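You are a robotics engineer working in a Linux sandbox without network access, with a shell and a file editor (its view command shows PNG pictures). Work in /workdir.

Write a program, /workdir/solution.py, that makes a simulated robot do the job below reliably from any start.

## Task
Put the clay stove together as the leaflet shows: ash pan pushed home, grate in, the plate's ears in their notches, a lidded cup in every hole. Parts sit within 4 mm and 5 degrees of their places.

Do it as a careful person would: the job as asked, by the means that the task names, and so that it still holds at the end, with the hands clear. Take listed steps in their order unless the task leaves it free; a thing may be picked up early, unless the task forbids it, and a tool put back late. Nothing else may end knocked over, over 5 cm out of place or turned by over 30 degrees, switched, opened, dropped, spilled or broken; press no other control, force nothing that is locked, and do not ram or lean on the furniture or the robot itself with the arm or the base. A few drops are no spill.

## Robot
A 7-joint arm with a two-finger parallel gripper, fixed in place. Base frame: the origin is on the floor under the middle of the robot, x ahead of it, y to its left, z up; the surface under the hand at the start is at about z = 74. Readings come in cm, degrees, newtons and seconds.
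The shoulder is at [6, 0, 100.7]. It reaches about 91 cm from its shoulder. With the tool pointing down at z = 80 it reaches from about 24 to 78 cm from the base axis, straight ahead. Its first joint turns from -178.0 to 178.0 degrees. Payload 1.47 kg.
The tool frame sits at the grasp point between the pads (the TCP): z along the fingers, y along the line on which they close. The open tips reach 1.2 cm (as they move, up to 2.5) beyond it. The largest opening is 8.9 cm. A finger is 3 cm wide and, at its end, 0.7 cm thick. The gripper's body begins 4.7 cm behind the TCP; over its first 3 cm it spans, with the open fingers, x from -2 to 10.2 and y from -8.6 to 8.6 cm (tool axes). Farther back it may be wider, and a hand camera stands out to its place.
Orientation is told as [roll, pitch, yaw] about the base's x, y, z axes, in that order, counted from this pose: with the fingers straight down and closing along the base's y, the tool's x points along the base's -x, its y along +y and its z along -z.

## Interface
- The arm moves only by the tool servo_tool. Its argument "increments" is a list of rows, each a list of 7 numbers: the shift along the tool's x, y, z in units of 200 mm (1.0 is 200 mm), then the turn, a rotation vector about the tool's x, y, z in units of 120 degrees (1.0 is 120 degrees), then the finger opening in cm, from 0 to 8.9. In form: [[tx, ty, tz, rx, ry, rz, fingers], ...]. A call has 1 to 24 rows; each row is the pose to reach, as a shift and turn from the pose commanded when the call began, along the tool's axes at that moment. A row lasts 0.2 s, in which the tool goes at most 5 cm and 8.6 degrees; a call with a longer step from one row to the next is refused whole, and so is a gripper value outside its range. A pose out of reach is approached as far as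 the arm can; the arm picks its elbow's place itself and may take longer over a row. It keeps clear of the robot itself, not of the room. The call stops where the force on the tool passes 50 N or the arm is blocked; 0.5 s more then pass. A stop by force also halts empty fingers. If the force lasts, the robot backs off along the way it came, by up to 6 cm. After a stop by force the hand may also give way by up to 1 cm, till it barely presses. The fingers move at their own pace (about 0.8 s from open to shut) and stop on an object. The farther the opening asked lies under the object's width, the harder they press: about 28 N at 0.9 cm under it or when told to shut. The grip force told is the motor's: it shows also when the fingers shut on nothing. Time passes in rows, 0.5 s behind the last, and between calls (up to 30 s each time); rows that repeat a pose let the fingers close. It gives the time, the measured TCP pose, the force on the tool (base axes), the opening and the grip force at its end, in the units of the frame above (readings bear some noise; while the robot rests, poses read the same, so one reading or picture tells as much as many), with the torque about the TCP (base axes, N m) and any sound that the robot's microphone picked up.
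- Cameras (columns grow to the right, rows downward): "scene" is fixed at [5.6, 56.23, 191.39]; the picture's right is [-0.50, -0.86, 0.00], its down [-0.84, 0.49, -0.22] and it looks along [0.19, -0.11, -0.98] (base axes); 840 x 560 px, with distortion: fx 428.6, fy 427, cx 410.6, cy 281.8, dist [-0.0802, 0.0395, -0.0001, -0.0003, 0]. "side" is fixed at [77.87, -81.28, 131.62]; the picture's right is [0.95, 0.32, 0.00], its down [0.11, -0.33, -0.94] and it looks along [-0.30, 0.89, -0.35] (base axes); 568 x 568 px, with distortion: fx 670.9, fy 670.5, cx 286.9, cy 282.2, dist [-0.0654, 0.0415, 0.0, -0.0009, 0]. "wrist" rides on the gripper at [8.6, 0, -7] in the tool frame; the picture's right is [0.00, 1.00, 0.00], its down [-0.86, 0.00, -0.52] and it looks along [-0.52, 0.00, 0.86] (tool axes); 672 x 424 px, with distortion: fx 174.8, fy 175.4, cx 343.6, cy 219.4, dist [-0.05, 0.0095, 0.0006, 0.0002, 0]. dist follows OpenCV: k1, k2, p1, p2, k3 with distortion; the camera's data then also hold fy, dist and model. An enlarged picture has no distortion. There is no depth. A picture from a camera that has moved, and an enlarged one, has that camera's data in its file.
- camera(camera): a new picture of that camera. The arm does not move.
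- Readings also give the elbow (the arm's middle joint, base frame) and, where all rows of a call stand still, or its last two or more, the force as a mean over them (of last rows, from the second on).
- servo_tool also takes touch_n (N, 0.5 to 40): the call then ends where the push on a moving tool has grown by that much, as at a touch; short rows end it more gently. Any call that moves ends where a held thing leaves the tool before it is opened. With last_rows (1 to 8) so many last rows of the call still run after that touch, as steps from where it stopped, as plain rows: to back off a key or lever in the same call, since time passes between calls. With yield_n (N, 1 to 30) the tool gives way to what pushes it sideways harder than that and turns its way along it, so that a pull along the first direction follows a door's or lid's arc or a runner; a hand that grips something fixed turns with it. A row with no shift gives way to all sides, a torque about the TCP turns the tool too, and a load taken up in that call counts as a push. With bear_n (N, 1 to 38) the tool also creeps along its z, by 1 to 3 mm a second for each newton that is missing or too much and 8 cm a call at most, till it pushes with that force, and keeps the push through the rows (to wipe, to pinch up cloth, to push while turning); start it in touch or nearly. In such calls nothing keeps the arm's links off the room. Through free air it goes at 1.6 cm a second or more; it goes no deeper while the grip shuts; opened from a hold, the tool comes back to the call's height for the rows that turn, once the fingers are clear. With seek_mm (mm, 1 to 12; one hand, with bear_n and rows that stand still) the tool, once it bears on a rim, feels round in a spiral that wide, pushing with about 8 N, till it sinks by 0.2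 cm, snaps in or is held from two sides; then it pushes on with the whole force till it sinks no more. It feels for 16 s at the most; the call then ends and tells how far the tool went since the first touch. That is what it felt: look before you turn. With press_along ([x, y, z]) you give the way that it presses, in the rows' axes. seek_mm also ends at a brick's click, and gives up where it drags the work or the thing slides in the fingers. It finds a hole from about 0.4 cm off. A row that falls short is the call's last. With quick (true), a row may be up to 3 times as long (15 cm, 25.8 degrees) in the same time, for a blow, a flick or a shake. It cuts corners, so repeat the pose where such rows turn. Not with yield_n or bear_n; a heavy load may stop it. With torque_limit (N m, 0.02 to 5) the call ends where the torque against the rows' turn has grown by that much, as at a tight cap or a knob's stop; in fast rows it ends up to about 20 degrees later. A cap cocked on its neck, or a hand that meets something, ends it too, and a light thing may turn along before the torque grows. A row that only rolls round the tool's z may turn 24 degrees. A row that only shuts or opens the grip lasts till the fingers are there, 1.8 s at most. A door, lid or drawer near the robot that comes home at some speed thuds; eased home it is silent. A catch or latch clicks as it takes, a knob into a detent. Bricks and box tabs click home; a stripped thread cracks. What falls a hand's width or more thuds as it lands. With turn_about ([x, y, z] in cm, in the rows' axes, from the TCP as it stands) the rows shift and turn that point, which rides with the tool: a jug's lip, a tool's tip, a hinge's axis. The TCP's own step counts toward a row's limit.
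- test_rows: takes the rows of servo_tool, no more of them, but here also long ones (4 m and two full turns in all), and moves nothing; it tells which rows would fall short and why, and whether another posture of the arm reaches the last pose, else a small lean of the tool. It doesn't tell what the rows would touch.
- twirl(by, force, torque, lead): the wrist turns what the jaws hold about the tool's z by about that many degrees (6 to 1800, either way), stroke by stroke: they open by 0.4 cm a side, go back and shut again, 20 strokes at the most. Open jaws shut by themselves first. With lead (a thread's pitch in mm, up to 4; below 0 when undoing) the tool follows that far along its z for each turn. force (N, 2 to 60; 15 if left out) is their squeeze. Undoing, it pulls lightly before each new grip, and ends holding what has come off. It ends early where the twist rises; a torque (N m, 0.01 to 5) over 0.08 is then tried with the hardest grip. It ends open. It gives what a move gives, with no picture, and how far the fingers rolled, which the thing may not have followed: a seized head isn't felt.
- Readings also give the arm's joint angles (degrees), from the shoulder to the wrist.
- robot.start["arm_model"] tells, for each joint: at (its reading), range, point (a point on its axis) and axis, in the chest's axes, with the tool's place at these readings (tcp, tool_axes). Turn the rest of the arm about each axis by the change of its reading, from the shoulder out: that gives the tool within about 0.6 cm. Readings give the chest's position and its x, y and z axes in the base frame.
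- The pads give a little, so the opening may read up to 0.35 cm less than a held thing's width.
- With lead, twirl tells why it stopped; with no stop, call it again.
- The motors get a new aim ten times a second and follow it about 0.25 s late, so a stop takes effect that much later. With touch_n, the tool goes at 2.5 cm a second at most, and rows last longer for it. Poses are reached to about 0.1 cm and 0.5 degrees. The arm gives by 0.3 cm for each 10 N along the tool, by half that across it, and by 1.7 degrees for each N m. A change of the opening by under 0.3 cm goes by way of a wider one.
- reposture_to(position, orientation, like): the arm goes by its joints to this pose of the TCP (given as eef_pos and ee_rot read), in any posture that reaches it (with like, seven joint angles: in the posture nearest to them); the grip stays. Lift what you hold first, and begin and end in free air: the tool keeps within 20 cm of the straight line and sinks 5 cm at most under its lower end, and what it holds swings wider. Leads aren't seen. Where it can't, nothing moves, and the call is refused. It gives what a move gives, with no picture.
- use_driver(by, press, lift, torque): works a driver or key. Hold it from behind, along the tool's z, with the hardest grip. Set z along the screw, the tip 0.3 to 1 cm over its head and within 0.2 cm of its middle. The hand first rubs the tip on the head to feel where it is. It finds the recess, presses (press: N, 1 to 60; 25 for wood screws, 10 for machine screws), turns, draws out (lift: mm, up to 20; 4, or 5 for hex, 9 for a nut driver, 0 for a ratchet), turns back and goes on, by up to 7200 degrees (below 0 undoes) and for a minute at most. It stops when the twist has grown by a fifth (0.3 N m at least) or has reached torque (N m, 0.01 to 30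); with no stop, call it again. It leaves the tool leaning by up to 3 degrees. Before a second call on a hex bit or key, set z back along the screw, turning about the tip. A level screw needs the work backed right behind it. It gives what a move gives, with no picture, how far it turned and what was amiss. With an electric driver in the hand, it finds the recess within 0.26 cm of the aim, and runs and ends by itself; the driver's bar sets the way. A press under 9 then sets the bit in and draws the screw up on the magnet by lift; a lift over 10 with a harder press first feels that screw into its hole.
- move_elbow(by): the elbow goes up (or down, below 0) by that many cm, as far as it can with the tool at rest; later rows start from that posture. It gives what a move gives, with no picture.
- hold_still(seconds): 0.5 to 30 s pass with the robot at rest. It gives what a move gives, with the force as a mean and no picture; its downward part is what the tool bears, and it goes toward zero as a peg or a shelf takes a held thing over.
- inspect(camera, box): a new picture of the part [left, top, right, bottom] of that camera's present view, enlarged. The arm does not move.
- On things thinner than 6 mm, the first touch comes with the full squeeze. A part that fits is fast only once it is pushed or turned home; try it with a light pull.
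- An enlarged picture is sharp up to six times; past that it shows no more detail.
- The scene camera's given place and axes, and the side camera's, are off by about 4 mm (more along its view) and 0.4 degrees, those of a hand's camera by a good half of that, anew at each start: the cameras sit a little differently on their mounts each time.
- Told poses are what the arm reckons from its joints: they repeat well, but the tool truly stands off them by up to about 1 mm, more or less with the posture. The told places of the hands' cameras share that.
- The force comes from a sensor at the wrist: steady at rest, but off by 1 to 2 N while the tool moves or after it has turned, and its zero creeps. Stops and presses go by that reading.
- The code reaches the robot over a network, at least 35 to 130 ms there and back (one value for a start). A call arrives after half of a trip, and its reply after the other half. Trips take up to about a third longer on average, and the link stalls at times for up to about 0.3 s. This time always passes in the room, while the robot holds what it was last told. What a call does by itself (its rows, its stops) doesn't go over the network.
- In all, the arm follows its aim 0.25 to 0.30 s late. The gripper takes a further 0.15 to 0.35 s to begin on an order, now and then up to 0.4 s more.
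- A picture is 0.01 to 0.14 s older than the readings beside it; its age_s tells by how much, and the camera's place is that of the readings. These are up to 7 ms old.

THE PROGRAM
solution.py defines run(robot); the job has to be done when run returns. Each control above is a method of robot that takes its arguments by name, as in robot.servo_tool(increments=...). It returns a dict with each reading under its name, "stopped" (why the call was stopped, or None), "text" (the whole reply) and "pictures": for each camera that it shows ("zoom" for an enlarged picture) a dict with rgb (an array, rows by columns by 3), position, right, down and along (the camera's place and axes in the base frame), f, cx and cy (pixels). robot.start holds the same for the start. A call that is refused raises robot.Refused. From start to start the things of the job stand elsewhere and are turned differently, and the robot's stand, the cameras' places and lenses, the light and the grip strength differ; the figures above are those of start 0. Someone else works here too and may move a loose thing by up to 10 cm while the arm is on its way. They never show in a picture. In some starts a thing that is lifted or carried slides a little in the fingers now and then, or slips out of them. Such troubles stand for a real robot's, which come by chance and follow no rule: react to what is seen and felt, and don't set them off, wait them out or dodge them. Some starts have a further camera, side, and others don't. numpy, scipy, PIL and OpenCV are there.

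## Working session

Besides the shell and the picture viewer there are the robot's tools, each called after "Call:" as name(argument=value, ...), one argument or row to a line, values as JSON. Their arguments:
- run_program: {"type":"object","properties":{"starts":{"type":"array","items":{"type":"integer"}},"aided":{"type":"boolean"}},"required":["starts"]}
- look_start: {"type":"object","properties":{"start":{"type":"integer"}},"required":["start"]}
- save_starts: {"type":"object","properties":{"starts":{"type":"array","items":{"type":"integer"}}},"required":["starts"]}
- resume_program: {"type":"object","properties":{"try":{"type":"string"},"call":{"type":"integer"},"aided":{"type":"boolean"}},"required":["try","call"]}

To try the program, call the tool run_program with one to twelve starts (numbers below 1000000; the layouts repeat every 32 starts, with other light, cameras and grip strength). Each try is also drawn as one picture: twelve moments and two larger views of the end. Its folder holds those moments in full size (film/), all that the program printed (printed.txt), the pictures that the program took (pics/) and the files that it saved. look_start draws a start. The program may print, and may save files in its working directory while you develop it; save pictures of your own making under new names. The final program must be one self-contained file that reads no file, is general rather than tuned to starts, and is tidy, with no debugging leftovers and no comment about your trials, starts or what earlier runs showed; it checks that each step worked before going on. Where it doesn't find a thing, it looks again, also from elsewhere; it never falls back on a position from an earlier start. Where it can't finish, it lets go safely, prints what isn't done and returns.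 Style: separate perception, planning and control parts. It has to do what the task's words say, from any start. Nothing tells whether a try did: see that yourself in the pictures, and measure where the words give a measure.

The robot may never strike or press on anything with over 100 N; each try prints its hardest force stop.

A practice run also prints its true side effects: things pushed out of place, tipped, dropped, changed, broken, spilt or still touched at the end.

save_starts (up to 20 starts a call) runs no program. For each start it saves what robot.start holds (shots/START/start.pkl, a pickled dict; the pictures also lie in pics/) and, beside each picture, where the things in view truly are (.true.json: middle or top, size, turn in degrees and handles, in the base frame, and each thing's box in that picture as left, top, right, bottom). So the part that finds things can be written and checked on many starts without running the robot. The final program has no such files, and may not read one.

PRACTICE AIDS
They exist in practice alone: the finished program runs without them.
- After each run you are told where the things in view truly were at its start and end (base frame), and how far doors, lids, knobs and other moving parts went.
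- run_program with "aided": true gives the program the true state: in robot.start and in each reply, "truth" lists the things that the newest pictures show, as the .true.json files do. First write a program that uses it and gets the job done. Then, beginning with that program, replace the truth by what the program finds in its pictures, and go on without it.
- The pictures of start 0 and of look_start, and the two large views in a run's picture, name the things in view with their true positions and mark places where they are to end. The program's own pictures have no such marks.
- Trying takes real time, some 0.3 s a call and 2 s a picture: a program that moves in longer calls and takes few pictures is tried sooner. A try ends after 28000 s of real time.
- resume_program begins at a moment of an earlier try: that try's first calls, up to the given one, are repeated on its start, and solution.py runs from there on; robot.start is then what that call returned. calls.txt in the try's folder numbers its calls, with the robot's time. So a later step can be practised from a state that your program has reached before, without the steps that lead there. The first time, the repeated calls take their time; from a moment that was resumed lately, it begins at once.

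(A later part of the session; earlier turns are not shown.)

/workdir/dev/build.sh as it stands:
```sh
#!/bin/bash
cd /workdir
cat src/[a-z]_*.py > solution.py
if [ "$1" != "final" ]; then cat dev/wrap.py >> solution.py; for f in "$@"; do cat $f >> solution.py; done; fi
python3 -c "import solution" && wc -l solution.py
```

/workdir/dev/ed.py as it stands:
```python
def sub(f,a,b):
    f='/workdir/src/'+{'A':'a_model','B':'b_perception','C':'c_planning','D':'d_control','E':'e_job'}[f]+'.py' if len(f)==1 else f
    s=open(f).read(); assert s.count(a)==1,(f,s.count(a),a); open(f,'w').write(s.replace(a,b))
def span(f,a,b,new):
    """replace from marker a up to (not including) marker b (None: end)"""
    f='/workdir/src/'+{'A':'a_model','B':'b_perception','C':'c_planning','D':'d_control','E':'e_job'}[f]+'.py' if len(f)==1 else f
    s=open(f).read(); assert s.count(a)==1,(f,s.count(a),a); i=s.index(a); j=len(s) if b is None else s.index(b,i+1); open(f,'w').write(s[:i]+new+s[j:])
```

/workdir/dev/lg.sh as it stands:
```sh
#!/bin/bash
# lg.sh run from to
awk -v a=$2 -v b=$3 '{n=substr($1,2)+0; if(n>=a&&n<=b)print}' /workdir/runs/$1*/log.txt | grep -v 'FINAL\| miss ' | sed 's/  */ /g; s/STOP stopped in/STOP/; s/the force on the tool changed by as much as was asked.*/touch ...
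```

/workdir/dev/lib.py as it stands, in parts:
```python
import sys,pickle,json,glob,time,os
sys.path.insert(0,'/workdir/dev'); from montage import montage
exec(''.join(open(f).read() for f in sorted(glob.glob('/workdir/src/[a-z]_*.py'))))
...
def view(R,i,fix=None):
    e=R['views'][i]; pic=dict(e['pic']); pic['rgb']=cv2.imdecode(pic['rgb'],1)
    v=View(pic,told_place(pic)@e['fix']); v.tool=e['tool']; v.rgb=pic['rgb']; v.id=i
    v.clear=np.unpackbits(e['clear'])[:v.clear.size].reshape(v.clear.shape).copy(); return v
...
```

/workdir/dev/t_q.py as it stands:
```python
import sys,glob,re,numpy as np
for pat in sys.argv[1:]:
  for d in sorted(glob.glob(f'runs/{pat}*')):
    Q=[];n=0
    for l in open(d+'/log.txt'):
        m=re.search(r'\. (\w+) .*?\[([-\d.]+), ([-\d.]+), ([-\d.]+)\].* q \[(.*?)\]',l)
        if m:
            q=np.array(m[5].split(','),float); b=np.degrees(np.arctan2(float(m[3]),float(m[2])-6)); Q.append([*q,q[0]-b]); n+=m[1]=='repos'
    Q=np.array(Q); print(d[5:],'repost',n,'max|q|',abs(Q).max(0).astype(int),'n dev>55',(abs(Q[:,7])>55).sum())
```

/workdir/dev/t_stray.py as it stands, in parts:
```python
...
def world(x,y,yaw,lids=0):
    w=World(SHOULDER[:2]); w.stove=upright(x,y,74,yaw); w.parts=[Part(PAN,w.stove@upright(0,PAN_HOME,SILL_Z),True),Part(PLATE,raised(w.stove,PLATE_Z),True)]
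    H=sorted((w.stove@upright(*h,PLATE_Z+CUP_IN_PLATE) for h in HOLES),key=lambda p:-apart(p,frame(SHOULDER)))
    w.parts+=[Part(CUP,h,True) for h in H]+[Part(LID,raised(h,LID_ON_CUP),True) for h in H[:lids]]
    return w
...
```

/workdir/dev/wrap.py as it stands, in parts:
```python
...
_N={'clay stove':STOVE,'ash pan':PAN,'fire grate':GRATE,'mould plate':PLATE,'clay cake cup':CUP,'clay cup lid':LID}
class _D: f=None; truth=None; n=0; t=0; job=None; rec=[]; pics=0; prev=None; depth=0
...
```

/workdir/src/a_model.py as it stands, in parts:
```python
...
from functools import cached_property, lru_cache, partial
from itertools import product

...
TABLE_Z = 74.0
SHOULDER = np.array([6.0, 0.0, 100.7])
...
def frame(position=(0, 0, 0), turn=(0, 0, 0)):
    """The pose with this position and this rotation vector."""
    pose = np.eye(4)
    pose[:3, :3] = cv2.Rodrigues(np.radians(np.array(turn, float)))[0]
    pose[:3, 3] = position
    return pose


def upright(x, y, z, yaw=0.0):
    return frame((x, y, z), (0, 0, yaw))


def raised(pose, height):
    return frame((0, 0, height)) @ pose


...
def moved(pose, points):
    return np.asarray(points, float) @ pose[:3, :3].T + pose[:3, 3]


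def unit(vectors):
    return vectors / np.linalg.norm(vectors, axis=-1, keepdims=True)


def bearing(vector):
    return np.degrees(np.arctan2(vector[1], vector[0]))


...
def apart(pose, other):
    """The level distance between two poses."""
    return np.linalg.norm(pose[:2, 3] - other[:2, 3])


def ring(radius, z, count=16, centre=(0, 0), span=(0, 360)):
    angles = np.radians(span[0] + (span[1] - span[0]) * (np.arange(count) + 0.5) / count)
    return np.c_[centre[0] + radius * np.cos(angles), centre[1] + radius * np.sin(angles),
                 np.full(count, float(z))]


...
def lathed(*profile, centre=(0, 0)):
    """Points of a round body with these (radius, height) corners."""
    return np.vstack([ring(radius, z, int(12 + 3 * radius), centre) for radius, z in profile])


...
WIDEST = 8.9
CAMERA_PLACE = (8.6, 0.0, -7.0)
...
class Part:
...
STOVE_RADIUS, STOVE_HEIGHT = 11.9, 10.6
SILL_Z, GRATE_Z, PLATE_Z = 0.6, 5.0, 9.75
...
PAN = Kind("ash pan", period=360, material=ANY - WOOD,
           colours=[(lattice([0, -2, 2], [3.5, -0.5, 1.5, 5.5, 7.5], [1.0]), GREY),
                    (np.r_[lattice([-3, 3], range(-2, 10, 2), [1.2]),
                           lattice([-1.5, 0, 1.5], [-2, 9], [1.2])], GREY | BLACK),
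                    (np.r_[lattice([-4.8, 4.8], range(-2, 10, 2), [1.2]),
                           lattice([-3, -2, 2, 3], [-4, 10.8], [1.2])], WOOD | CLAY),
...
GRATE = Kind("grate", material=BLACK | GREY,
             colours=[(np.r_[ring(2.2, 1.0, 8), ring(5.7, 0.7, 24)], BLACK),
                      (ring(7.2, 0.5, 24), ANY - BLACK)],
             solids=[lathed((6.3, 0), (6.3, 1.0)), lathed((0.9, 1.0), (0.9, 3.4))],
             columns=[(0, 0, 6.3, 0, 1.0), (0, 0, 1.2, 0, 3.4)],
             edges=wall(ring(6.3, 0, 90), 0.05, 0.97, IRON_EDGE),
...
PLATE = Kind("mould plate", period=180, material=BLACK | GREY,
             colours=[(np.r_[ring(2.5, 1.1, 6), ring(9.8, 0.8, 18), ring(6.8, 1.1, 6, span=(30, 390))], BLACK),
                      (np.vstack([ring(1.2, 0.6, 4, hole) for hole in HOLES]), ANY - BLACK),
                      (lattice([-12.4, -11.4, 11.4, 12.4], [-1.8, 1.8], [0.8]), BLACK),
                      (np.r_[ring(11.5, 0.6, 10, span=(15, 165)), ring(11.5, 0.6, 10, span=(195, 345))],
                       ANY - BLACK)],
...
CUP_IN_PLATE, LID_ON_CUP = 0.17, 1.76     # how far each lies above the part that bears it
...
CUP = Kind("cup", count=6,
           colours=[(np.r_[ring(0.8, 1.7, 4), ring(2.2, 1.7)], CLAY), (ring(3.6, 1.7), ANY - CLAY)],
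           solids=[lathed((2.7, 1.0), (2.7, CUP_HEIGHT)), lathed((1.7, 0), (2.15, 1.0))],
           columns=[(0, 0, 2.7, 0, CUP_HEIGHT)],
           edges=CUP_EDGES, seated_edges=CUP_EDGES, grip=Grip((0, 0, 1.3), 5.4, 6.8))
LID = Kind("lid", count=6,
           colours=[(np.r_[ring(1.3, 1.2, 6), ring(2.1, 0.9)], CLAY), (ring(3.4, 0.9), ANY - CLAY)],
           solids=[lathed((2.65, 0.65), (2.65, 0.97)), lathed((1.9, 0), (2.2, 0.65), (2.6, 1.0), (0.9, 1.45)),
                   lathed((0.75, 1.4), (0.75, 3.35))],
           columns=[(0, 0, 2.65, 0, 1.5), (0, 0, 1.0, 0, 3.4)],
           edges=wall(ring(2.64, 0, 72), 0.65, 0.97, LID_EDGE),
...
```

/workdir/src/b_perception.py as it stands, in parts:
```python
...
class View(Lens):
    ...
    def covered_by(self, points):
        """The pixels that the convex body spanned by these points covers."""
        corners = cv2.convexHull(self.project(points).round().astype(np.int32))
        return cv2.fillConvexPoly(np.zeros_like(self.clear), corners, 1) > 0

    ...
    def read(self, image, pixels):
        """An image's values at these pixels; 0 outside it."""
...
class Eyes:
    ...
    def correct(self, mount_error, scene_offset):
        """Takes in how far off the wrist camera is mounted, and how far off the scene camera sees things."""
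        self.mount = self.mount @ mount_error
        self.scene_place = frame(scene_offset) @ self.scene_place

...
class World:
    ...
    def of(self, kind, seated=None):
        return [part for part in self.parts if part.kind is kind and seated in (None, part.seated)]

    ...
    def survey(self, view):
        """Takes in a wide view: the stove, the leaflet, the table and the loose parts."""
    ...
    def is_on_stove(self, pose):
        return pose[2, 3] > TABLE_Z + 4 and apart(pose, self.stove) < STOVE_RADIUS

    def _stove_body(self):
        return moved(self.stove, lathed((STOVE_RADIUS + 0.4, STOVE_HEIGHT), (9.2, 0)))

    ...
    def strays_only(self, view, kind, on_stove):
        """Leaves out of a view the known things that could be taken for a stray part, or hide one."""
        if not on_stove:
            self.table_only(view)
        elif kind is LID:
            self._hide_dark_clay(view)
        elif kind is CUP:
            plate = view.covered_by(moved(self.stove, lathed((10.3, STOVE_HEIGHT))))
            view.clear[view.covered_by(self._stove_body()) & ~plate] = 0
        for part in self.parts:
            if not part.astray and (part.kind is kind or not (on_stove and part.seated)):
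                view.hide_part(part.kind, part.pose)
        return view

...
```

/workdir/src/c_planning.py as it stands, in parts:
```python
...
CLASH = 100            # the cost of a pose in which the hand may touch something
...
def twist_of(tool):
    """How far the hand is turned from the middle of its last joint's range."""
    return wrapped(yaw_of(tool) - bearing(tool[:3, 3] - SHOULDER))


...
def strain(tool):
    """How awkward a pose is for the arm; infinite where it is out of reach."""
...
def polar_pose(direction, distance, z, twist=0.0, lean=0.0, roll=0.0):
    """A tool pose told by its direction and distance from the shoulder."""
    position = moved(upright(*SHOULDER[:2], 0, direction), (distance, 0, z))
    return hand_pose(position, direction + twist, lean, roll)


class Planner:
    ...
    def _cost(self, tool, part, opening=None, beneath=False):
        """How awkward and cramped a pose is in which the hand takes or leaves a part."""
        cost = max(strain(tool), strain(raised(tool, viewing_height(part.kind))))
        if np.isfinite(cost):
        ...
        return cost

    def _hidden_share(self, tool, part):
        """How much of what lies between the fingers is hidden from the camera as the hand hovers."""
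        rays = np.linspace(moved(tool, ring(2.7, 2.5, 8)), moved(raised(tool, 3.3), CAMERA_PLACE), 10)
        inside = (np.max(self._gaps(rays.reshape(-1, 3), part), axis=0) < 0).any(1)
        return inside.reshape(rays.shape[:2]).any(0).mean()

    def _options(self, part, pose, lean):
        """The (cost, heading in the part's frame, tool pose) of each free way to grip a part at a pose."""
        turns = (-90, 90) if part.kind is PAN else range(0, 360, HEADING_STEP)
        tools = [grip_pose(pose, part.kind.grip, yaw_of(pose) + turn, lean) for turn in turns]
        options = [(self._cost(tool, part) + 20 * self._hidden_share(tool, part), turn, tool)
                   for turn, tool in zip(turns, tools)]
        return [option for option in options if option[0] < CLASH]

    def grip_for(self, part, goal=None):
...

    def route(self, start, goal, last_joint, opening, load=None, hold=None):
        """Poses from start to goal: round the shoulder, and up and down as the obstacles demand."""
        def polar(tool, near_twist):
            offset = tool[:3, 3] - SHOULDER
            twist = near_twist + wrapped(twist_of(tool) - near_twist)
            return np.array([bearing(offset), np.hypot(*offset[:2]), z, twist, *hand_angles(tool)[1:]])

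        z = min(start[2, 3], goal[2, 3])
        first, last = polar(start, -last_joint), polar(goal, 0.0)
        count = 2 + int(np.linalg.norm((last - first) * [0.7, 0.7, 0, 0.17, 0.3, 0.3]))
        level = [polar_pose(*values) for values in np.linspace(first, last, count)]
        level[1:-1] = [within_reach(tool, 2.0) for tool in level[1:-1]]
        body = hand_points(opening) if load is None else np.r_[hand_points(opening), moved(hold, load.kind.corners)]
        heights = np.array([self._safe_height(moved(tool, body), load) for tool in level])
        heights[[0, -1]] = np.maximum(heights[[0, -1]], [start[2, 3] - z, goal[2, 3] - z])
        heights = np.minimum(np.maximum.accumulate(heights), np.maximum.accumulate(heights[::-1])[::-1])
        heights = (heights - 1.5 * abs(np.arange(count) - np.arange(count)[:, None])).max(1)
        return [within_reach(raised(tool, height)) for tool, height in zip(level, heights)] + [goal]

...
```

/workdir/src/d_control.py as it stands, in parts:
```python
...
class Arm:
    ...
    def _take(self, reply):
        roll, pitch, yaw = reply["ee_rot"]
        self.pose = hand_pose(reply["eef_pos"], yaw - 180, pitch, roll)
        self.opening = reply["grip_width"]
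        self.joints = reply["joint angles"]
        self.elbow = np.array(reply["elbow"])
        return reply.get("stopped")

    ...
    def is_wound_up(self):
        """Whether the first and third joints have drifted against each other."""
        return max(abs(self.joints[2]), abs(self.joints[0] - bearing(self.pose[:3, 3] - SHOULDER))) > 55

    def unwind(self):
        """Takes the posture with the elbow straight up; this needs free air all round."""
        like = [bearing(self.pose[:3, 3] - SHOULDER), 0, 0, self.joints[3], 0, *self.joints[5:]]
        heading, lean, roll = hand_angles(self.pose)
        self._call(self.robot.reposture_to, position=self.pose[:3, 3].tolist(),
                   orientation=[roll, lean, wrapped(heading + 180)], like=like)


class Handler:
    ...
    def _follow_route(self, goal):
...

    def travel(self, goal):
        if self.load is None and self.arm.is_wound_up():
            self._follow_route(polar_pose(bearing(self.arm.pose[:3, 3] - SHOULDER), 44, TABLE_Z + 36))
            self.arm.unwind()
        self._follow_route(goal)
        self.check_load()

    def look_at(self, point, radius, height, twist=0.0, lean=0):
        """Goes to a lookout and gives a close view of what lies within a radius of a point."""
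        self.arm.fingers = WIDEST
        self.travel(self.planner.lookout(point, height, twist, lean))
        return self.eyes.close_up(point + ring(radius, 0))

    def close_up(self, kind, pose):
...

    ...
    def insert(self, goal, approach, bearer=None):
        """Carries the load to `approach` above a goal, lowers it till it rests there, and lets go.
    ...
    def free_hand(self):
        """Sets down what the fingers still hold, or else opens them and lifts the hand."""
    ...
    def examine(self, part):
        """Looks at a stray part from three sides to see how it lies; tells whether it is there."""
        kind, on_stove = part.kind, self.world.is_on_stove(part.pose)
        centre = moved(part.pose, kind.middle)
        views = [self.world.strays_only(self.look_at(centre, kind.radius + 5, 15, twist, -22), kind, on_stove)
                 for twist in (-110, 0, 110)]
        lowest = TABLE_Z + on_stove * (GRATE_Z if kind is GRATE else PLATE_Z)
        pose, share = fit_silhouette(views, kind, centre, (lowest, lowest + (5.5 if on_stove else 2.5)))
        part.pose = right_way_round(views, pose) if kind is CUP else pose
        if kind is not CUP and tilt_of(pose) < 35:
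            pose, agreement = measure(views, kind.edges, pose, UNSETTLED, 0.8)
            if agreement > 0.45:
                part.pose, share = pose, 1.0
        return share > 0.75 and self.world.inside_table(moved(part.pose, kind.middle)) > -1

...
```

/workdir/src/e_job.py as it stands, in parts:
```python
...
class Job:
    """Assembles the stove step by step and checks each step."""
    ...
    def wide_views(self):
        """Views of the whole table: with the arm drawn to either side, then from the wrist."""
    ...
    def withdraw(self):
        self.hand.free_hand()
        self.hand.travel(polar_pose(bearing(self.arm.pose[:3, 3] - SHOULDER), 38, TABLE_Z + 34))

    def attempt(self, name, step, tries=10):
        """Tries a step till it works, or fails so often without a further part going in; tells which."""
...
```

```bash
cd /workdir; dev/lg.sh 025_start136 368 425 210 | grep -v "held\|world pic\|CHANGED" | cut -c1-200
```

```text
[368 609] . servo 1 [44.94,-34.18,87.49] [0.2,0.6,146.6] F [-0.2,0.1,-0.2] w 6.76 q [-65,53,50,69,140,-74,-164] 
[369 610] . servo 5 [44.92,-34.18,92.41] [0.2,0.6,146.6] F [0.3,0.0,-0.3] w 6.76 q [-64,51,52,64,141,-81,-165] 
[371 611] measure pic 371 cup [ 44.84 -34.16 83.9 ] yaw -36.3 tilt 0.9 share 0.81 moved [-0.03 0. -0.02] err [-0.04 -0.05 0. ] dyaw 0.0 true tilt 0
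[371 611] > seat cup mould plate[ 51.64 -33.02 83.74]
[371 611] > pick cup[ 7.9 -47.61 74. ]
[372 618] . servo 17 [7.9,-47.53,82.45] [-0.1,-0.1,105.3] F [-0.1,-0.3,-0.1] w 6.76 q [-118,49,52,88,139,-63,-162] 
[375 620] measure pic 375 cup [ 7.8 -47.43 74. ] yaw -0.0 tilt 0.0 share 0.82 moved [ 0.04 -0.09 0. ] err [ 0. -0.03 0. ] dyaw 0.0 true tilt 0
[376 621] . servo 3 [7.82,-47.44,81.11] [0.3,0.2,104.7] F [0.3,-0.3,-0.1] w 6.76 q [-118,50,50,90,138,-61,-161] 
[378 622] measure pic 378 cup [ 7.83 -47.42 74. ] yaw -0.0 tilt 0.0 share 0.83 moved [0.02 0.01 0. ] err [ 0.03 -0.02 0. ] dyaw 0.0 true tilt 0
[379 624] . servo 3 [7.85,-47.39,80.8] [-0.1,-0.2,104.7] F [0.2,-0.2,-0.1] w 6.76 q [-118,50,50,89,138,-61,-161] 
[380 626] . servo 9 6 [7.8,-47.41,77.5] [-0.1,-0.2,105.2] F [0.0,-0.1,0.0] w 6.76 q [-117,53,49,90,135,-58,-160] 
[381 627] . servo 1 [7.8,-47.42,77.51] [-0.1,-0.1,105.2] F [0.0,0.0,0.4] w 5.39 q [-117,53,49,90,135,-58,-160] 
[381 627] > insert mould plate[ 51.64 -33.02 83.74]
[382 631] . servo 17 [30.93,-41.73,83.94] [0.4,-0.1,165.3] F [-0.1,0.4,-0.9] w 5.39 q [-100,83,95,89,97,-95,-175] {'out of reach,approached as far as the arm can': 'row 12 (row 12: joint 6,7 at its en
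[382 631] DROPPING cup from [ 30.93 -41.75 80.43] stove dist 22.4
[383 632] . servo 1 [30.89,-41.74,83.93] [0.4,-0.2,165.2] F [-0.2,0.2,-0.4] w 6.29 q [-100,83,94,89,97,-95,-175] 
[384 633] . servo 3 [30.9,-41.49,86.95] [0.5,0.0,165.2] F [-0.1,0.2,-0.1] w 6.29 q [-100,78,94,88,101,-95,-176] 
[385 635] . servo 1 [30.9,-41.5,86.95] [0.5,0.0,165.2] F [-0.2,0.1,-0.2] w 4.09 q [-100,78,94,88,101,-95,-176] 
[385 635] SETBACK the cup slipped out
[385 635] > recover
[385 635] > free_hand
[386 636] . servo 1 [30.9,-41.5,86.95] [0.5,0.0,165.2] F [-0.1,0.2,-0.2] w 5.39 q [-100,78,94,88,101,-95,-176] 
[387 637] . servo 6 [30.9,-41.5,86.95] [0.5,0.0,165.2] F [-0.2,0.2,-0.2] w 5.39 q [-100,78,94,88,101,-95,-176] {'out of reach,approached as far as the arm can': 'row 1 (row 1: joint 6,7 at its end (1 
[387 637] SETBACK the arm did not arrive: out of reach
[387 637] > recover
[387 637] > free_hand
[388 638] . servo 1 [30.9,-41.5,86.95] [0.5,0.0,165.2] F [0.0,0.1,-0.1] w 6.67 q [-100,78,94,88,101,-95,-176] 
[389 639] . servo 6 [30.87,-41.28,88.62] [1.1,0.3,164.7] F [-0.3,0.3,-0.5] w 6.67 q [-100,75,95,88,103,-95,-175] {'out of reach,approached as far as the arm can': 'row 3 (row 3: joint 6,7 at its end (
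[389 639] SETBACK the arm did not arrive: out of reach
[389 639] > recover
[389 639] > free_hand
[390 641] . servo 1 [30.87,-41.29,88.62] [1.1,0.3,164.7] F [-0.2,0.2,-0.2] w 8.0 q [-100,75,95,88,103,-95,-175] 
[391 642] . servo 5 [30.9,-41.14,90.35] [1.2,0.3,164.2] F [-0.1,0.2,-0.6] w 8.0 q [-100,73,94,87,106,-95,-175] {'out of reach,approached as far as the arm can': 'row 3 (row 3: joint 6,7 at its end (1 
[391 642] SETBACK the arm did not arrive: out of reach
[391 642] > recover
[391 642] > free_hand
[392 643] . servo 1 [30.87,-41.11,90.33] [1.2,0.3,164.2] F [-0.3,0.3,-0.1] w 8.87 q [-100,73,94,88,106,-95,-175] 
[393 644] . servo 4 [30.76,-40.95,91.22] [1.1,0.3,164.2] F [-0.4,-0.1,-0.1] w 8.87 q [-100,72,95,87,107,-95,-175] {'out of reach,approached as far as the arm can': 'row 2 (row 2: joint 6,7 at its end 
[393 644] SETBACK the arm did not arrive: out of reach
[393 644] > recover
[393 644] > free_hand
[394 645] . servo 1 [30.78,-40.95,91.25] [1.2,0.4,164.2] F [-0.4,0.2,-0.2] w 8.87 q [-100,72,95,87,107,-95,-175] 
[395 646] . servo 4 [30.81,-40.73,92.52] [1.8,0.7,163.8] F [-0.4,0.3,-0.4] w 8.87 q [-100,69,95,87,109,-95,-175] {'out of reach,approached as far as the arm can': 'row 3 (row 3: joint 6,7 at its end (
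[395 646] SETBACK the arm did not arrive: out of reach
[395 646] > recover
[395 646] > free_hand
[396 647] . servo 1 [30.81,-40.74,92.49] [1.7,0.7,163.7] F [-0.4,0.3,-0.4] w 8.87 q [-100,70,95,87,109,-95,-175] 
[397 648] . servo 3 [30.83,-40.63,93.55] [1.7,0.7,163.8] F [-0.3,0.1,-0.4] w 8.87 q [-100,69,95,86,109,-96,-175] {'out of reach,approached as far as the arm can': 'row 3 (row 3: joint 6,7 at its end (
[400 650] . servo 10 [30.82,-40.43,94.44] [1.8,1.1,163.3] F [-0.3,0.2,-0.2] w 8.87 q [-100,67,95,86,111,-95,-175] {'out of reach,approached as far as the arm can': 'row 2 (row 2: joint 6,7 at its end 
[400 650] SETBACK the arm did not arrive: out of reach
[400 650] > recover
[400 650] > free_hand
[401 651] . servo 1 [30.81,-40.44,94.43] [1.8,1.1,163.3] F [-0.2,0.3,-0.1] w 8.87 q [-100,67,95,86,111,-95,-175] 
[402 653] . servo 3 [30.81,-40.44,94.43] [1.8,1.1,163.3] F [-0.4,0.3,-0.1] w 8.87 q [-100,67,95,86,111,-95,-175] 
[405 655] . servo 10 [30.82,-40.3,95.3] [1.8,1.1,163.2] F [-0.1,0.2,-0.1] w 8.87 q [-100,66,95,86,112,-96,-175] {'out of reach,approached as far as the arm can': 'row 2 (row 2: joint 6,7 at its end (1
[405 655] SETBACK the arm did not arrive: out of reach
[405 655] > recover
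[405 655] > free_hand
[406 656] . servo 1 [30.82,-40.3,95.28] [1.8,1.1,163.3] F [-0.3,0.1,-0.2] w 8.87 q [-100,66,95,86,112,-96,-175] 
[407 657] . servo 3 [30.82,-40.3,95.28] [1.8,1.1,163.3] F [-0.1,0.0,-0.1] w 8.87 q [-100,66,95,86,112,-96,-175] 
[410 659] . servo 9 [30.82,-40.05,96.15] [2.4,1.5,162.8] F [-0.2,0.2,-0.3] w 8.87 q [-100,64,95,86,113,-95,-175] {'out of reach,approached as far as the arm can': 'row 2 (row 2: joint 6,7 at its end (
[410 659] SETBACK the arm did not arrive: out of reach
[410 659] > recover
[410 659] > free_hand
[411 660] . servo 1 [30.82,-40.04,96.13] [2.4,1.5,162.8] F [-0.1,0.2,-0.2] w 8.87 q [-100,64,95,86,113,-95,-175] 
[412 661] . servo 3 [30.82,-40.04,96.14] [2.4,1.5,162.8] F [-0.3,-0.1,-0.2] w 8.87 q [-100,64,95,86,113,-95,-175] 
[415 666] . servo 9 [29.1,-37.51,109.93] [0.2,0.1,122.0] F [-0.2,-0.1,0.0] w 8.87 q [-70,28,22,59,169,-95,-173] 
[416 673] . repos 0 [29.09,-37.55,109.95] [0.1,0.1,121.9] F [-0.2,0.0,0.0] w 8.87 q [-57,-7,-2,103,0,84,0] 
[417 676] . servo 12 [51.6,-32.99,100.52] [0.3,0.2,143.9] F [-0.4,0.2,0.1] w 8.87 q [-46,17,12,89,-4,74,3] 
[419 678] measure pic 419 stove [ 51.64 -33.05 73.99] yaw -140.6 tilt 0.0 share 0.57 moved [ 0.08 -0. -0.01] err [ 0.03 -0.05 -0.01] dyaw 0.4 true tilt 0
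[419 678] > fit_cups
[419 678] > seat_all cup
[419 678] > seat cup mould plate[ 51.64 -33.02 83.74]
[419 678] > pick cup[ 32.38 -41.77 74. ]
[420 684] . servo 16 [32.29,-41.76,82.35] [0.2,-0.1,60.1] F [0.0,-0.5,0.4] w 6.79 q [-51,16,-7,122,3,42,60] 
[423 685] measure pic 423 cup [ 32.37 -41.97 74. ] yaw 0.0 tilt 0.0 share 0.85 moved [-0.24 -0.47 -0. ] err [-0.03 0.03 -0. ] dyaw 0.0 true tilt 0
[424 687] . servo 3 [32.41,-41.96,81.09] [0.2,-0.1,60.2] F [0.0,-0.5,0.4] w 6.79 q [-51,18,-7,122,3,40,60] 
```

```bash
cd /workdir; dev/lg.sh 025_start136 326 366 230 | grep -v "held\|world pic\|CHANGED\|measure" | cut -c1-170; python3 - <<'E'
import re,glob
for f in sorted(glob.glob('/workdir/runs/02[1-5]*/log.txt')):
    q=[list(map(int,m.group(1).split(','))) for m in re.finditer(r' q \[([-\d, ]+)\]',open(f).read())]
    import numpy as np
    q=np.array(q); print(f.split('/')[-2],abs(q[:,4]).max(),q[:,5].min(),end=' | ')
E
```

```text
[326 531] . servo 3 [51.59,-32.96,100.51] [0.3,0.0,143.9] F [-0.1,0.5,-0.3] w 8.87 q [-26,17,-12,89,4,74,-2] 
[329 534] . servo 3 [51.52,-33.05,100.63] [-0.2,0.0,144.4] F [-0.1,0.4,-0.2] w 8.87 q [-26,17,-12,89,4,74,-3] 
[331 535] > fit_cups
[331 535] > seat_all cup
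[331 535] > seat cup mould plate[ 51.64 -33.02 83.74]
[331 535] > rescue cup[ 41.39 -42.68 74. ]
[331 535] > examine cup[ 41.39 -42.68 74. ]
[332 540] . servo 21 [36.06,-44.53,89.59] [-0.1,-21.9,19.7] F [0.7,-0.2,-0.1] w 8.87 q [-36,18,-31,111,37,58,74] 
[335 545] . servo 18 [43.38,-45.17,90.43] [-0.1,-12.0,129.4] F [-0.1,0.2,-0.6] w 8.87 q [-40,37,-16,75,9,81,-5] 
[338 551] . servo 18 [44.25,-37.78,90.06] [0.0,-21.9,-120.0] F [-0.3,-0.4,-0.6] w 8.87 q [-34,15,-4,112,-26,53,-82] 
[340 552] SILHOUETTE pic 334 337 340 cup [ 41.34 -42.71 77.35] tilt 176 share 0.98 cpu 3 err [0.02 0.02 0.95] dyaw 0.0 true tilt 0
[341 560] . servo 12 [36.45,-47.2,84.88] [0.3,40.0,-138.3] F [-0.1,0.5,-0.1] w 6.76 q [-74,36,4,90,36,74,-129] 
[342 565] . servo 21 6 [40.7,-43.23,77.89] [0.2,40.0,-138.3] F [0.2,-0.1,0.0] w 6.76 q [-70,40,6,97,39,62,-131] 
[343 566] . servo 1 [40.69,-43.27,77.91] [-0.4,39.8,-138.7] F [0.1,-0.3,0.5] w 5.37 q [-70,40,6,97,39,62,-131] 
[344 569] . servo 10 12 [38.13,-45.61,78.08] [-0.4,39.8,-138.7] F [0.6,0.0,-0.4] w 5.37 q [-72,42,5,93,37,66,-132] 
[344 569] > set_down
[345 574] . servo 22 [59.69,-10.05,83.5] [-0.1,40.1,175.7] F [0.3,-0.1,0.0] w 5.37 q [-13,19,8,120,138,-2,-140] 
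[346 575] . servo 2 [59.9,-6.97,83.36] [0.4,40.0,172.5] F [0.4,-0.8,0.0] w 5.37 q [7,20,-10,118,153,-3,-147] 
[347 578] . servo 12 4 [59.92,-6.93,78.71] [-0.2,40.1,172.7] F [0.1,0.1,-0.4] w 5.37 q [16,26,-19,120,151,6,-141] 
[348 580] . servo 12 3 [59.92,-7.02,77.9] [-0.2,40.1,172.7] F [-0.2,-0.1,0.4] w 5.37 q [17,28,-20,120,151,7,-141] STOP row 8: touch
[349 582] . servo 1 [59.91,-7.04,77.9] [-0.3,40.1,172.4] F [0.1,-0.4,0.1] w 6.76 q [17,28,-20,120,151,7,-141] 
[350 583] . servo 5 [59.98,-7.01,82.86] [-0.3,40.1,172.3] F [0.1,0.2,0.2] w 6.76 q [12,21,-14,120,143,0,-135] 
[350 583] > pick cup[60.66 -7.11 74. ]
[351 586] . servo 8 [60.64,-7.13,82.33] [0.0,-0.2,-176.6] F [0.0,-0.1,-0.2] w 6.76 q [-26,66,52,54,133,-77,-169] 
[355 589] . servo 3 [60.67,-7.11,81.07] [0.1,-0.1,-177.1] F [0.0,-0.7,0.1] w 6.76 q [-26,67,51,54,132,-76,-168] 
[358 591] . servo 3 [60.67,-7.11,80.75] [0.0,-0.1,-177.1] F [0.2,-0.1,0.1] w 6.76 q [-26,67,51,54,132,-76,-168] 
[359 594] . servo 9 6 [60.79,-7.01,77.55] [0.0,-0.1,-177.1] F [0.0,0.1,0.2] w 6.76 q [-25,70,50,55,131,-73,-167] 
[360 595] . servo 1 [60.8,-7.01,77.57] [0.0,-0.1,-177.1] F [-0.1,-0.2,0.6] w 5.25 q [-25,70,50,55,131,-73,-167] 
[360 595] > insert mould plate[ 51.64 -33.02 83.74]
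[361 599] . servo 17 [45.02,-34.23,90.86] [-0.2,0.0,147.1] F [0.1,-0.1,-0.3] w 5.25 q [-64,53,51,64,142,-79,-166] 
[365 602] . servo 3 [44.94,-34.18,90.93] [-0.3,0.5,147.1] F [-0.3,-0.1,-0.3] w 5.25 q [-64,52,51,65,142,-78,-166] 
[366 604] . servo 7 4 [44.84,-34.12,88.85] [-0.3,0.5,146.6] F [0.0,0.2,-0.3] w 5.25 q [-65,52,50,68,141,-76,-164] 
021_start10 71 14 | 021_start14 71 -6 | 021_start15 32 8 | 021_start16 29 16 | 021_start17 22 17 | 021_start18 36 -4 | 021_start19 30 15 | 021_start21 34 16 | 021_start9 54 9 | 022_start22 34 15 | 022_start23 59 13 | 022_start25 79 -19 | 022_start26 48 11 | 022_start29 74 -17 | 022_start30 62 -18 | 024_start101 47 15 | 024_start104 30 6 | 024_start107 63 -8 | 024_start108 47 16 | 024_start109 32 10 | 024_start116 25 15 | 024_start118 31 18 | 024_start120 93 20 | 024_start123 42 15 | 024_start124 75 15 | 024_start127 50 12 | 024_start96 48 -6 | 025_start129 85 -5 | 025_start130 129 0 | 025_start131 44 15 | 025_start132 70 23 | 025_start134 52 13 | 025_start135 41 14 | 025_start136 169 -96 | 025_start137 58 10 | 
```

```bash
cd /workdir; cp -r src dev/src_v3; python3 - <<'E'
import sys; sys.path.insert(0,'/workdir/dev')
from ed import *
sub('A','from itertools import product','from itertools import combinations, product')
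sub('C','''    def _hidden_share(self, tool, part):
        """How much of what lies between the fingers is hidden from the camera as the hand hovers."""
        rays = np.linspace(moved(tool, ring(2.7, 2.5, 8)), moved(raised(tool, 3.3), CAMERA_PLACE), 10)
''','''    def _hidden_share(self, points, tool, part):
        """The share of these points that things other than a part hide from the wrist camera."""
        rays = np.linspace(points, moved(tool, CAMERA_PLACE), 12)
''')
sub('C','''        options = [(self._cost(tool, part) + 20 * self._hidden_share(tool, part), turn, tool)
                   for turn, tool in zip(turns, tools)]
        return [option for option in options if option[0] < CLASH]
''','''        costs = [self._cost(tool, part)
                 + 20 * self._hidden_share(moved(tool, ring(2.7, 2.5, 8)), raised(tool, 3.3), part) for tool in tools]
        return [option for option in zip(costs, turns, tools) if option[0] < CLASH]
''')
sub('C','''    def route(self, start''','''    def lookouts(self, part):
        """Three lookouts, as far apart as may be, from which nothing hides a stray part."""
        def cost(trio):
            return hidden[list(trio)].sum() + max(sights[one] @ sights[other] for one, other in combinations(trio, 2))

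        centre = moved(part.pose, part.kind.middle)
        tools = [self.lookout(centre, 15, twist, -22) for twist in range(-150, 151, 20)]
        sights = [unit(moved(tool, CAMERA_PLACE) - centre) for tool in tools]
        hidden = np.array([self._hidden_share(centre + ring(1.5, 0, 8), tool, part) + strain(tool) / 100
                           for tool in tools])
        return [tools[index] for index in min(combinations(range(len(tools)), 3), key=cost)]

    def route(self, start''')
sub('C','polar(start, -last_joint)','polar(start, -last_joint / 2)')
sub('D','''        """Whether the first and third joints have drifted against each other."""
        return max(abs(self.joints[2]), abs(self.joints[0] - bearing(self.pose[:3, 3] - SHOULDER))) > 55
''','''        """Whether the first and third joints have drifted against each other, or the wrist has flipped over."""
        drift = max(abs(self.joints[2]), abs(self.joints[0] - self.direction))
        return drift > 55 or self.joints[5] < -40
''')
sub('D','like = [bearing(self.pose[:3, 3] - SHOULDER), 0, 0, self.joints[3], 0, *self.joints[5:]]','like = [self.direction, 0, 0, 100, 0, 85, -twist_of(self.pose)]')
sub('D','''        self.opening = reply["grip_width"]
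''','''        self.direction = bearing(self.pose[:3, 3] - SHOULDER)
        self.opening = reply["grip_width"]
''')
sub('D','''            self._follow_route(polar_pose(bearing(self.arm.pose[:3, 3] - SHOULDER), 44, TABLE_Z + 36))
''','''            eased = twist_of(self.arm.pose @ upright(0, 0, 0, -0.7 * self.arm.joints[-1]))
            self._follow_route(polar_pose(self.arm.direction, 44, TABLE_Z + 36, eased))
''')
sub('E','polar_pose(bearing(self.arm.pose[:3, 3] - SHOULDER), 38','polar_pose(self.arm.direction, 38')
sub('D','''    def look_at(self, point, radius, height, twist=0.0, lean=0):
        """Goes to a lookout and gives a close view of what lies within a radius of a point."""
        self.arm.fingers = WIDEST
        self.travel(self.planner.lookout(point, height, twist, lean))
        return self.eyes.close_up(point + ring(radius, 0))
''','''    def look_from(self, lookout, point, radius):
        """Goes to a lookout and gives a close view of what lies within a radius of a point."""
        self.arm.fingers = WIDEST
        self.travel(lookout)
        return self.eyes.close_up(point + ring(radius, 0))

    def look_at(self, point, radius, height, twist=0.0):
        return self.look_from(self.planner.lookout(point, height, twist), point, radius)
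''')
sub('D','''        views = [self.world.strays_only(self.look_at(centre, kind.radius + 5, 15, twist, -22), kind, on_stove)
                 for twist in (-110, 0, 110)]
''','''        views = [self.world.strays_only(self.look_from(lookout, centre, kind.radius + 5), kind, on_stove)
                 for lookout in self.planner.lookouts(part)]
''')
E
grep -n "calibrate" runs/025_start13[127]/log.txt | cut -c1-150; ls runs/025_start131; grep -n "joint 7\|twist" dev/t_q.py | head -3
```

```text
runs/025_start131/log.txt:17:[21 46]   calibrate [ 0.03 -0.17  0.11] [-0.28 -0.04 -0.05] [33.48 52.92 74.01] yaw -48.78 share 0.89 err [ 0.08 -0.08  0
runs/025_start132/log.txt:14:[18 41]   calibrate [0.12 0.07 0.32] [-0.17  0.19  0.08] [31.81 45.94 74.01] yaw -45.21 share 0.87 err [ 0.01 -0.06  0.01
runs/025_start137/log.txt:15:[18 40]   calibrate [-0.02  0.06  0.2 ] [-0.16 -0.06 -0.02] [39.6  47.45 74.01] yaw -45.62 share 0.86 err [-0.1   0.06  0
calls.txt
film
film.png
log.txt
pics
printed.txt
rec.pkl
solution.py
```

```bash
cd /workdir; python3 - <<'E'
import sys; sys.path.insert(0,'/workdir/dev')
from ed import *
sub('D','twist_of(self.arm.pose @ upright(0, 0, 0, -0.7 * self.arm.joints[-1]))','twist_of(self.arm.pose) + 0.7 * self.arm.joints[-1]')
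E
python3 dev/lib.py 025_start137 257 282 285 288
```

```text
(no output)
```

View /workdir/view/m.jpg

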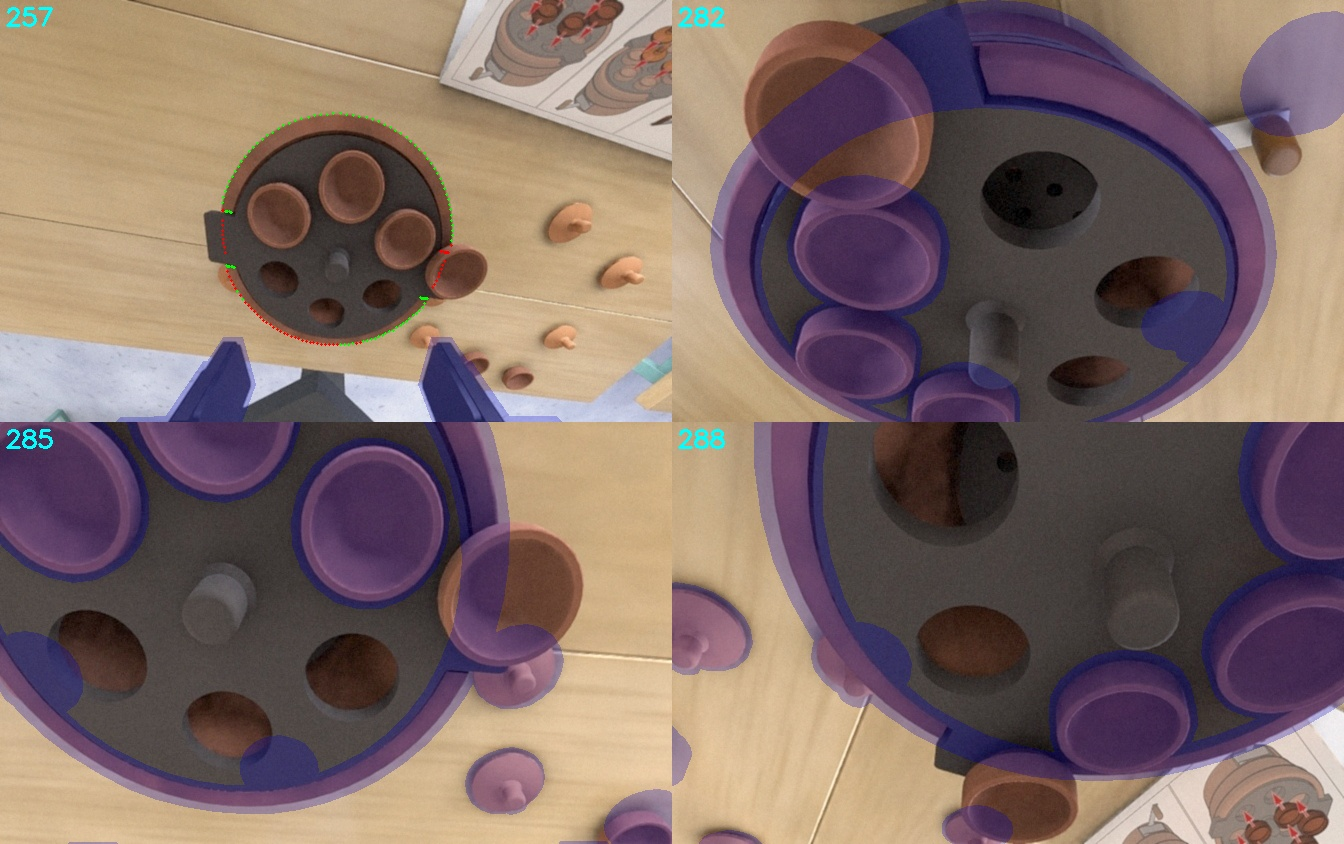

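```bash
cd /workdir; python3 - <<'E'
import sys; sys.path.insert(0,'/workdir/dev')
from ed import *
sub('B','''            plate = view.covered_by(moved(self.stove, lathed((10.3, STOVE_HEIGHT))))
            view.clear[view.covered_by(self._stove_body()) & ~plate] = 0
''','''            top = raised(self.stove, STOVE_HEIGHT)
            plate = np.any([view.covered_by(moved(top, solid * [0.98, 0.98, 0])) for solid in PLATE.solids], axis=0)
            view.clear[view.covered_by(self._stove_body()) & ~plate] = 0
''')
sub('B','apart(pose, self.stove) < STOVE_RADIUS','apart(pose, self.stove) < PLATE.radius + 1')
E
cat > dev/resume.py <<'E'

# dev only: takes up an earlier try from the truth
_FIX={131:([0.03,-0.17,0.11],[-0.28,-0.04,-0.05],33.48),132:([0.12,0.07,0.32],[-0.17,0.19,0.08],31.81),137:([-0.02,0.06,0.2],[-0.16,-0.06,-0.02],39.6)}
def _resume(s):
    T=list(_D.truth)
    gen=s.wide_views(); o=[o for o in T if o['name']=='clay stove'][0]
    s.world.stove=upright(*o['centre'][:2],74,o['yaw'])
    f=min(_FIX.values(),key=lambda f:abs(f[2]-o['centre'][0])); s.eyes.correct(frame(f[0],f[1]),np.zeros(3))
    s.hand.free_hand()
    v=next(gen); T=_D.truth
    Z={PAN:SILL_Z,GRATE:GRATE_Z,PLATE:PLATE_Z,CUP:PLATE_Z+CUP_IN_PLATE,LID:PLATE_Z+CUP_IN_PLATE+LID_ON_CUP}
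    for q in T:
        k=_N.get(q['name'])
        if k in Z and abs(q['foot_top_z'][0]-74-Z[k])<0.25 and q['tilt']<3: s.world.parts.append(Part(k,upright(*q['centre'][:2],74+Z[k],q['yaw']),seated=True))
    s.world.survey(v); s.world.survey(next(gen))
    for n,st,k in [("cups", s.fit_cups,CUP), ("lids", s.fit_lids,LID)]:
        if len(s.world.of(k,True))<6:
            print(n,s.attempt(n,st,4)); break
Job.run=_resume
E
dev/build.sh dev/resume.py; sed -n '764,768p' runs/025_start131/calls.txt | cut -c1-100; sed -n '686,690p' runs/025_start132/calls.txt | cut -c1-100;  sed -n '248,252p' runs/025_start137/calls.txt | cut -c1-100
```

```text
1913 solution.py
764 1236.2 s servo_tool
765 1237.2 s hold_still
766 1237.3 s inspect
767 1242.2 s servo_tool
768 1243.3 s hold_still
686 1198.0 s servo_tool
687 1199.1 s hold_still
688 1199.2 s inspect
689 1204.1 s servo_tool
690 1205.2 s hold_still
248 394.1 s servo_tool
249 395.1 s hold_still
250 395.2 s inspect
251 398.8 s servo_tool
252 400.0 s servo_tool
```

Call:
resume_program(
  try="025_start137",
  call=249,
  aided=true,
)

```text
start 137: the program ran to its end; ended at 574 s after 105 calls; force stops 0; side effects: none; picture: runs/026_start137/film.png
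truly, at the start (base frame, cm): clay stove middle [39.7, 47.4, 79.3], turned -45.0 degrees; ash pan middle [-1.4, 64.9, 75.6], turned -146.0 degrees; fire grate middle [12.6, 50.1, 75.7], turned -16.0 degrees; mould plate middle [23.0, 77.7, 76.2], turned 8.0 degrees; clay cake cup middle [57.3, 35.2, 75.2], turned -34.0 degrees; clay cup lid middle [47.4, 30.5, 75.7], turned 81.0 degrees; clay cake cup middle [28.8, 27.8, 75.2], turned 172.0 degrees; clay cup lid middle [23.1, 36.0, 75.7], turned -59.0 degrees; clay cake cup middle [53.3, 2.6, 75.2], turned 23.0 degrees; clay cup lid middle [72.3, 17.1, 75.7], turned -44.0 degrees; clay cake cup middle [47.3, 11.7, 75.2], turned -9.0 degrees; clay cup lid middle [42.2, 22.7, 75.7], turned -53.0 degrees; clay cake cup middle [52.5, 24.0, 75.2], turned -50.0 degrees; clay cup lid middle [66.8, 30.0, 75.7], turned -58.0 degrees; clay cake cup middle [63.9, 21.4, 75.2], turned 31.0 degrees; clay cup lid middle [62.5, 8.3, 75.7], turned 129.0 degrees
truly, at the end (base frame, cm): clay stove middle [39.7, 47.4, 79.3], turned -45.0 degrees; ash pan middle [35.7, 43.6, 76.2], turned -45.0 degrees; fire grate middle [39.7, 47.5, 80.7], turned -46.0 degrees; mould plate middle [39.7, 47.3, 85.9], turned -45.0 degrees; clay cake cup middle [46.2, 45.4, 85.1], turned 12.0 degrees; clay cup lid middle [47.4, 30.5, 75.7], turned 81.0 degrees; clay cake cup middle [44.5, 52.0, 85.1], turned -160.0 degrees; clay cup lid middle [22.9, 51.0, 75.7], turned -67.0 degrees; clay cake cup middle [34.9, 42.5, 85.1], turned 127.0 degrees; clay cup lid middle [72.3, 17.1, 75.7], turned -44.0 degrees; clay cake cup middle [41.4, 40.8, 85.1], turned 20.0 degrees; clay cup lid middle [42.2, 22.7, 75.7], turned -53.0 degrees; clay cake cup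 middle [38.0, 53.9, 85.1], turned -69.0 degrees; clay cup lid middle [66.8, 30.0, 75.7], turned -58.0 degrees; clay cake cup middle [33.2, 49.2, 85.1], turned -20.0 degrees; clay cup lid middle [62.5, 8.3, 75.7], turned 129.0 degrees
cups True
```

Call:
resume_program(
  try="025_start132",
  call=687,
  aided=true,
)

```text
start 132: the program ran to its end; ended at 1354 s after 88 calls; force stops 0; side effects: none; picture: runs/027_start132/film.png
truly, at the start (base frame, cm): clay stove middle [31.8, 46.0, 79.3], turned -45.0 degrees; ash pan middle [-5.5, 64.7, 75.6], turned -139.0 degrees; fire grate middle [8.6, 49.0, 75.7], turned -69.0 degrees; mould plate middle [16.8, 75.1, 76.2], turned 139.0 degrees; clay cake cup middle [63.0, 24.0, 75.2], turned -69.0 degrees; clay cup lid middle [32.8, 13.4, 75.7], turned -63.0 degrees; clay cake cup middle [57.6, 33.2, 75.2], turned -121.0 degrees; clay cup lid middle [61.6, 2.5, 75.7], turned -66.0 degrees; clay cake cup middle [47.9, 35.5, 75.2], turned 62.0 degrees; clay cup lid middle [30.1, 24.2, 75.7], turned 143.0 degrees; clay cake cup middle [39.9, 19.4, 75.2], turned 49.0 degrees; clay cup lid middle [14.9, 35.5, 75.7], turned 22.0 degrees; clay cake cup middle [53.6, 20.5, 75.2], turned -34.0 degrees; clay cup lid middle [48.5, 9.6, 75.7], turned -138.0 degrees; clay cake cup middle [58.7, 11.6, 75.2], turned -133.0 degrees; clay cup lid middle [50.9, 0.4, 75.7], turned -39.0 degrees
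truly, at the end (base frame, cm): clay stove middle [31.8, 46.0, 79.3], turned -45.0 degrees; ash pan middle [27.8, 42.1, 76.2], turned -45.0 degrees; fire grate middle [31.9, 46.0, 80.7], turned -19.0 degrees; mould plate middle [31.8, 46.1, 85.9], turned 135.0 degrees; clay cake cup middle [27.0, 41.5, 85.1], turned 13.0 degrees; clay cup lid middle [38.3, 44.2, 87.4], turned -31.0 degrees; clay cake cup middle [38.4, 44.3, 85.1], turned -62.0 degrees; clay cup lid middle [27.0, 41.4, 87.4], turned -11.0 degrees; clay cake cup middle [36.6, 50.9, 85.1], turned 89.0 degrees; clay cup lid middle [36.6, 51.0, 87.4], turned 160.0 degrees; clay cake cup middle [30.0, 52.8, 85.1], turned 137.0 degrees; clay cup lid middle [30.0, 52.8, 87.4], turned -5.0 degrees; clay cake cup middle [25.2, 47.9, 85.1], turned -45.0 degrees; clay cup lid middle [25.1, 48.0, 87.4], turned -76.0 degrees; clay cake cup middle [33.5, 39.5, 85.1], turned -90.0 degrees; clay cup lid middle [33.6, 39.5, 87.4], turned 15.0 degrees
lids: the lid is hard to reach
lids True
```

Call:
resume_program(
  try="025_start131",
  call=765,
  aided=true,
)

```text
start 131: the program ran to its end; ended at 1441 s after 108 calls; force stops 0; side effects: none; picture: runs/028_start131/film.png
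truly, at the start (base frame, cm): clay stove middle [33.4, 53.0, 79.3], turned -48.0 degrees; ash pan middle [-8.9, 67.7, 75.6], turned -141.0 degrees; fire grate middle [6.8, 46.3, 75.7], turned -138.0 degrees; mould plate middle [12.8, 78.7, 76.2], turned 28.0 degrees; clay cake cup middle [62.9, 11.2, 75.2], turned -97.0 degrees; clay cup lid middle [41.9, 30.3, 75.7], turned -111.0 degrees; clay cake cup middle [62.0, 37.0, 75.2], turned -168.0 degrees; clay cup lid middle [19.4, 41.3, 75.7], turned 32.0 degrees; clay cake cup middle [58.7, 20.5, 75.2], turned 135.0 degrees; clay cup lid middle [46.3, 16.9, 75.7], turned 151.0 degrees; clay cake cup middle [49.8, 43.3, 75.2], turned -16.0 degrees; clay cup lid middle [24.7, 27.2, 75.7], turned -124.0 degrees; clay cake cup middle [51.0, 25.0, 75.2], turned 164.0 degrees; clay cup lid middle [33.6, 20.4, 75.7], turned -44.0 degrees; clay cake cup middle [52.7, 8.6, 75.2], turned 9.0 degrees; clay cup lid middle [40.0, 10.9, 75.7], turned 42.0 degrees
truly, at the end (base frame, cm): clay stove middle [33.4, 53.0, 79.3], turned -48.0 degrees; ash pan middle [29.2, 49.4, 76.2], turned -48.0 degrees; fire grate middle [33.4, 53.1, 80.7], turned -171.0 degrees; mould plate middle [33.4, 53.1, 85.9], turned -49.0 degrees; clay cake cup middle [28.2, 48.6, 85.1], turned 4.0 degrees; clay cup lid middle [38.4, 57.6, 87.4], turned -86.0 degrees; clay cake cup middle [39.8, 50.9, 85.1], turned -128.0 degrees; clay cup lid middle [32.0, 60.0, 87.4], turned -124.0 degrees; clay cake cup middle [26.9, 55.4, 85.1], turned 162.0 degrees; clay cup lid middle [26.9, 55.4, 87.4], turned -168.0 degrees; clay cake cup middle [38.5, 57.7, 85.1], turned 2.0 degrees; clay cup lid middle [28.1, 48.5, 87.4], turned -126.0 degrees; clay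 cake cup middle [32.0, 59.9, 85.1], turned -80.0 degrees; clay cup lid middle [39.9, 50.8, 87.4], turned -19.0 degrees; clay cake cup middle [34.6, 46.4, 85.1], turned 83.0 degrees; clay cup lid middle [34.5, 46.4, 87.4], turned -48.0 degrees
lids: the lid is hard to reach
lids True
```

```bash
cd /workdir; for r in 026 027 028; do echo == $r; grep "SETBACK\|SILHOUETTE\|> rescue\|> search" runs/${r}*/log.txt | cut -c1-170; done
```

```text
== 026
[12 421]     > search cup
[17 430]      > rescue cup[49.17 40.15 85.05]
[26 448]        SILHOUETTE pic 20 23 26 cup [48.8  40.16 84.81] tilt 2 share 0.99 cpu 2 err [-0.06  0.15 -0.09] dyaw 0.0 true tilt 0
== 027
[10 1220]       SETBACK the lid is hard to reach
[17 1229]     > rescue lid[37.25 34.94 74.  ]
[28 1251]       SILHOUETTE pic 21 24 28 lid [36.09 34.18 76.7 ] tilt 128 share 0.94 cpu 2 err [-0.06  0.08  0.06] dyaw 0.0 true tilt 128
== 028
[12 1264]     > search lid
[30 1307]       SETBACK the lid is hard to reach
[37 1316]     > rescue lid[38.   41.87 74.  ]
[48 1337]       SILHOUETTE pic 41 44 48 lid [38.01 43.05 76.78] tilt 129 share 0.96 cpu 3 err [-0.06 -0.05  0.12] dyaw 0.0 true tilt 128
```

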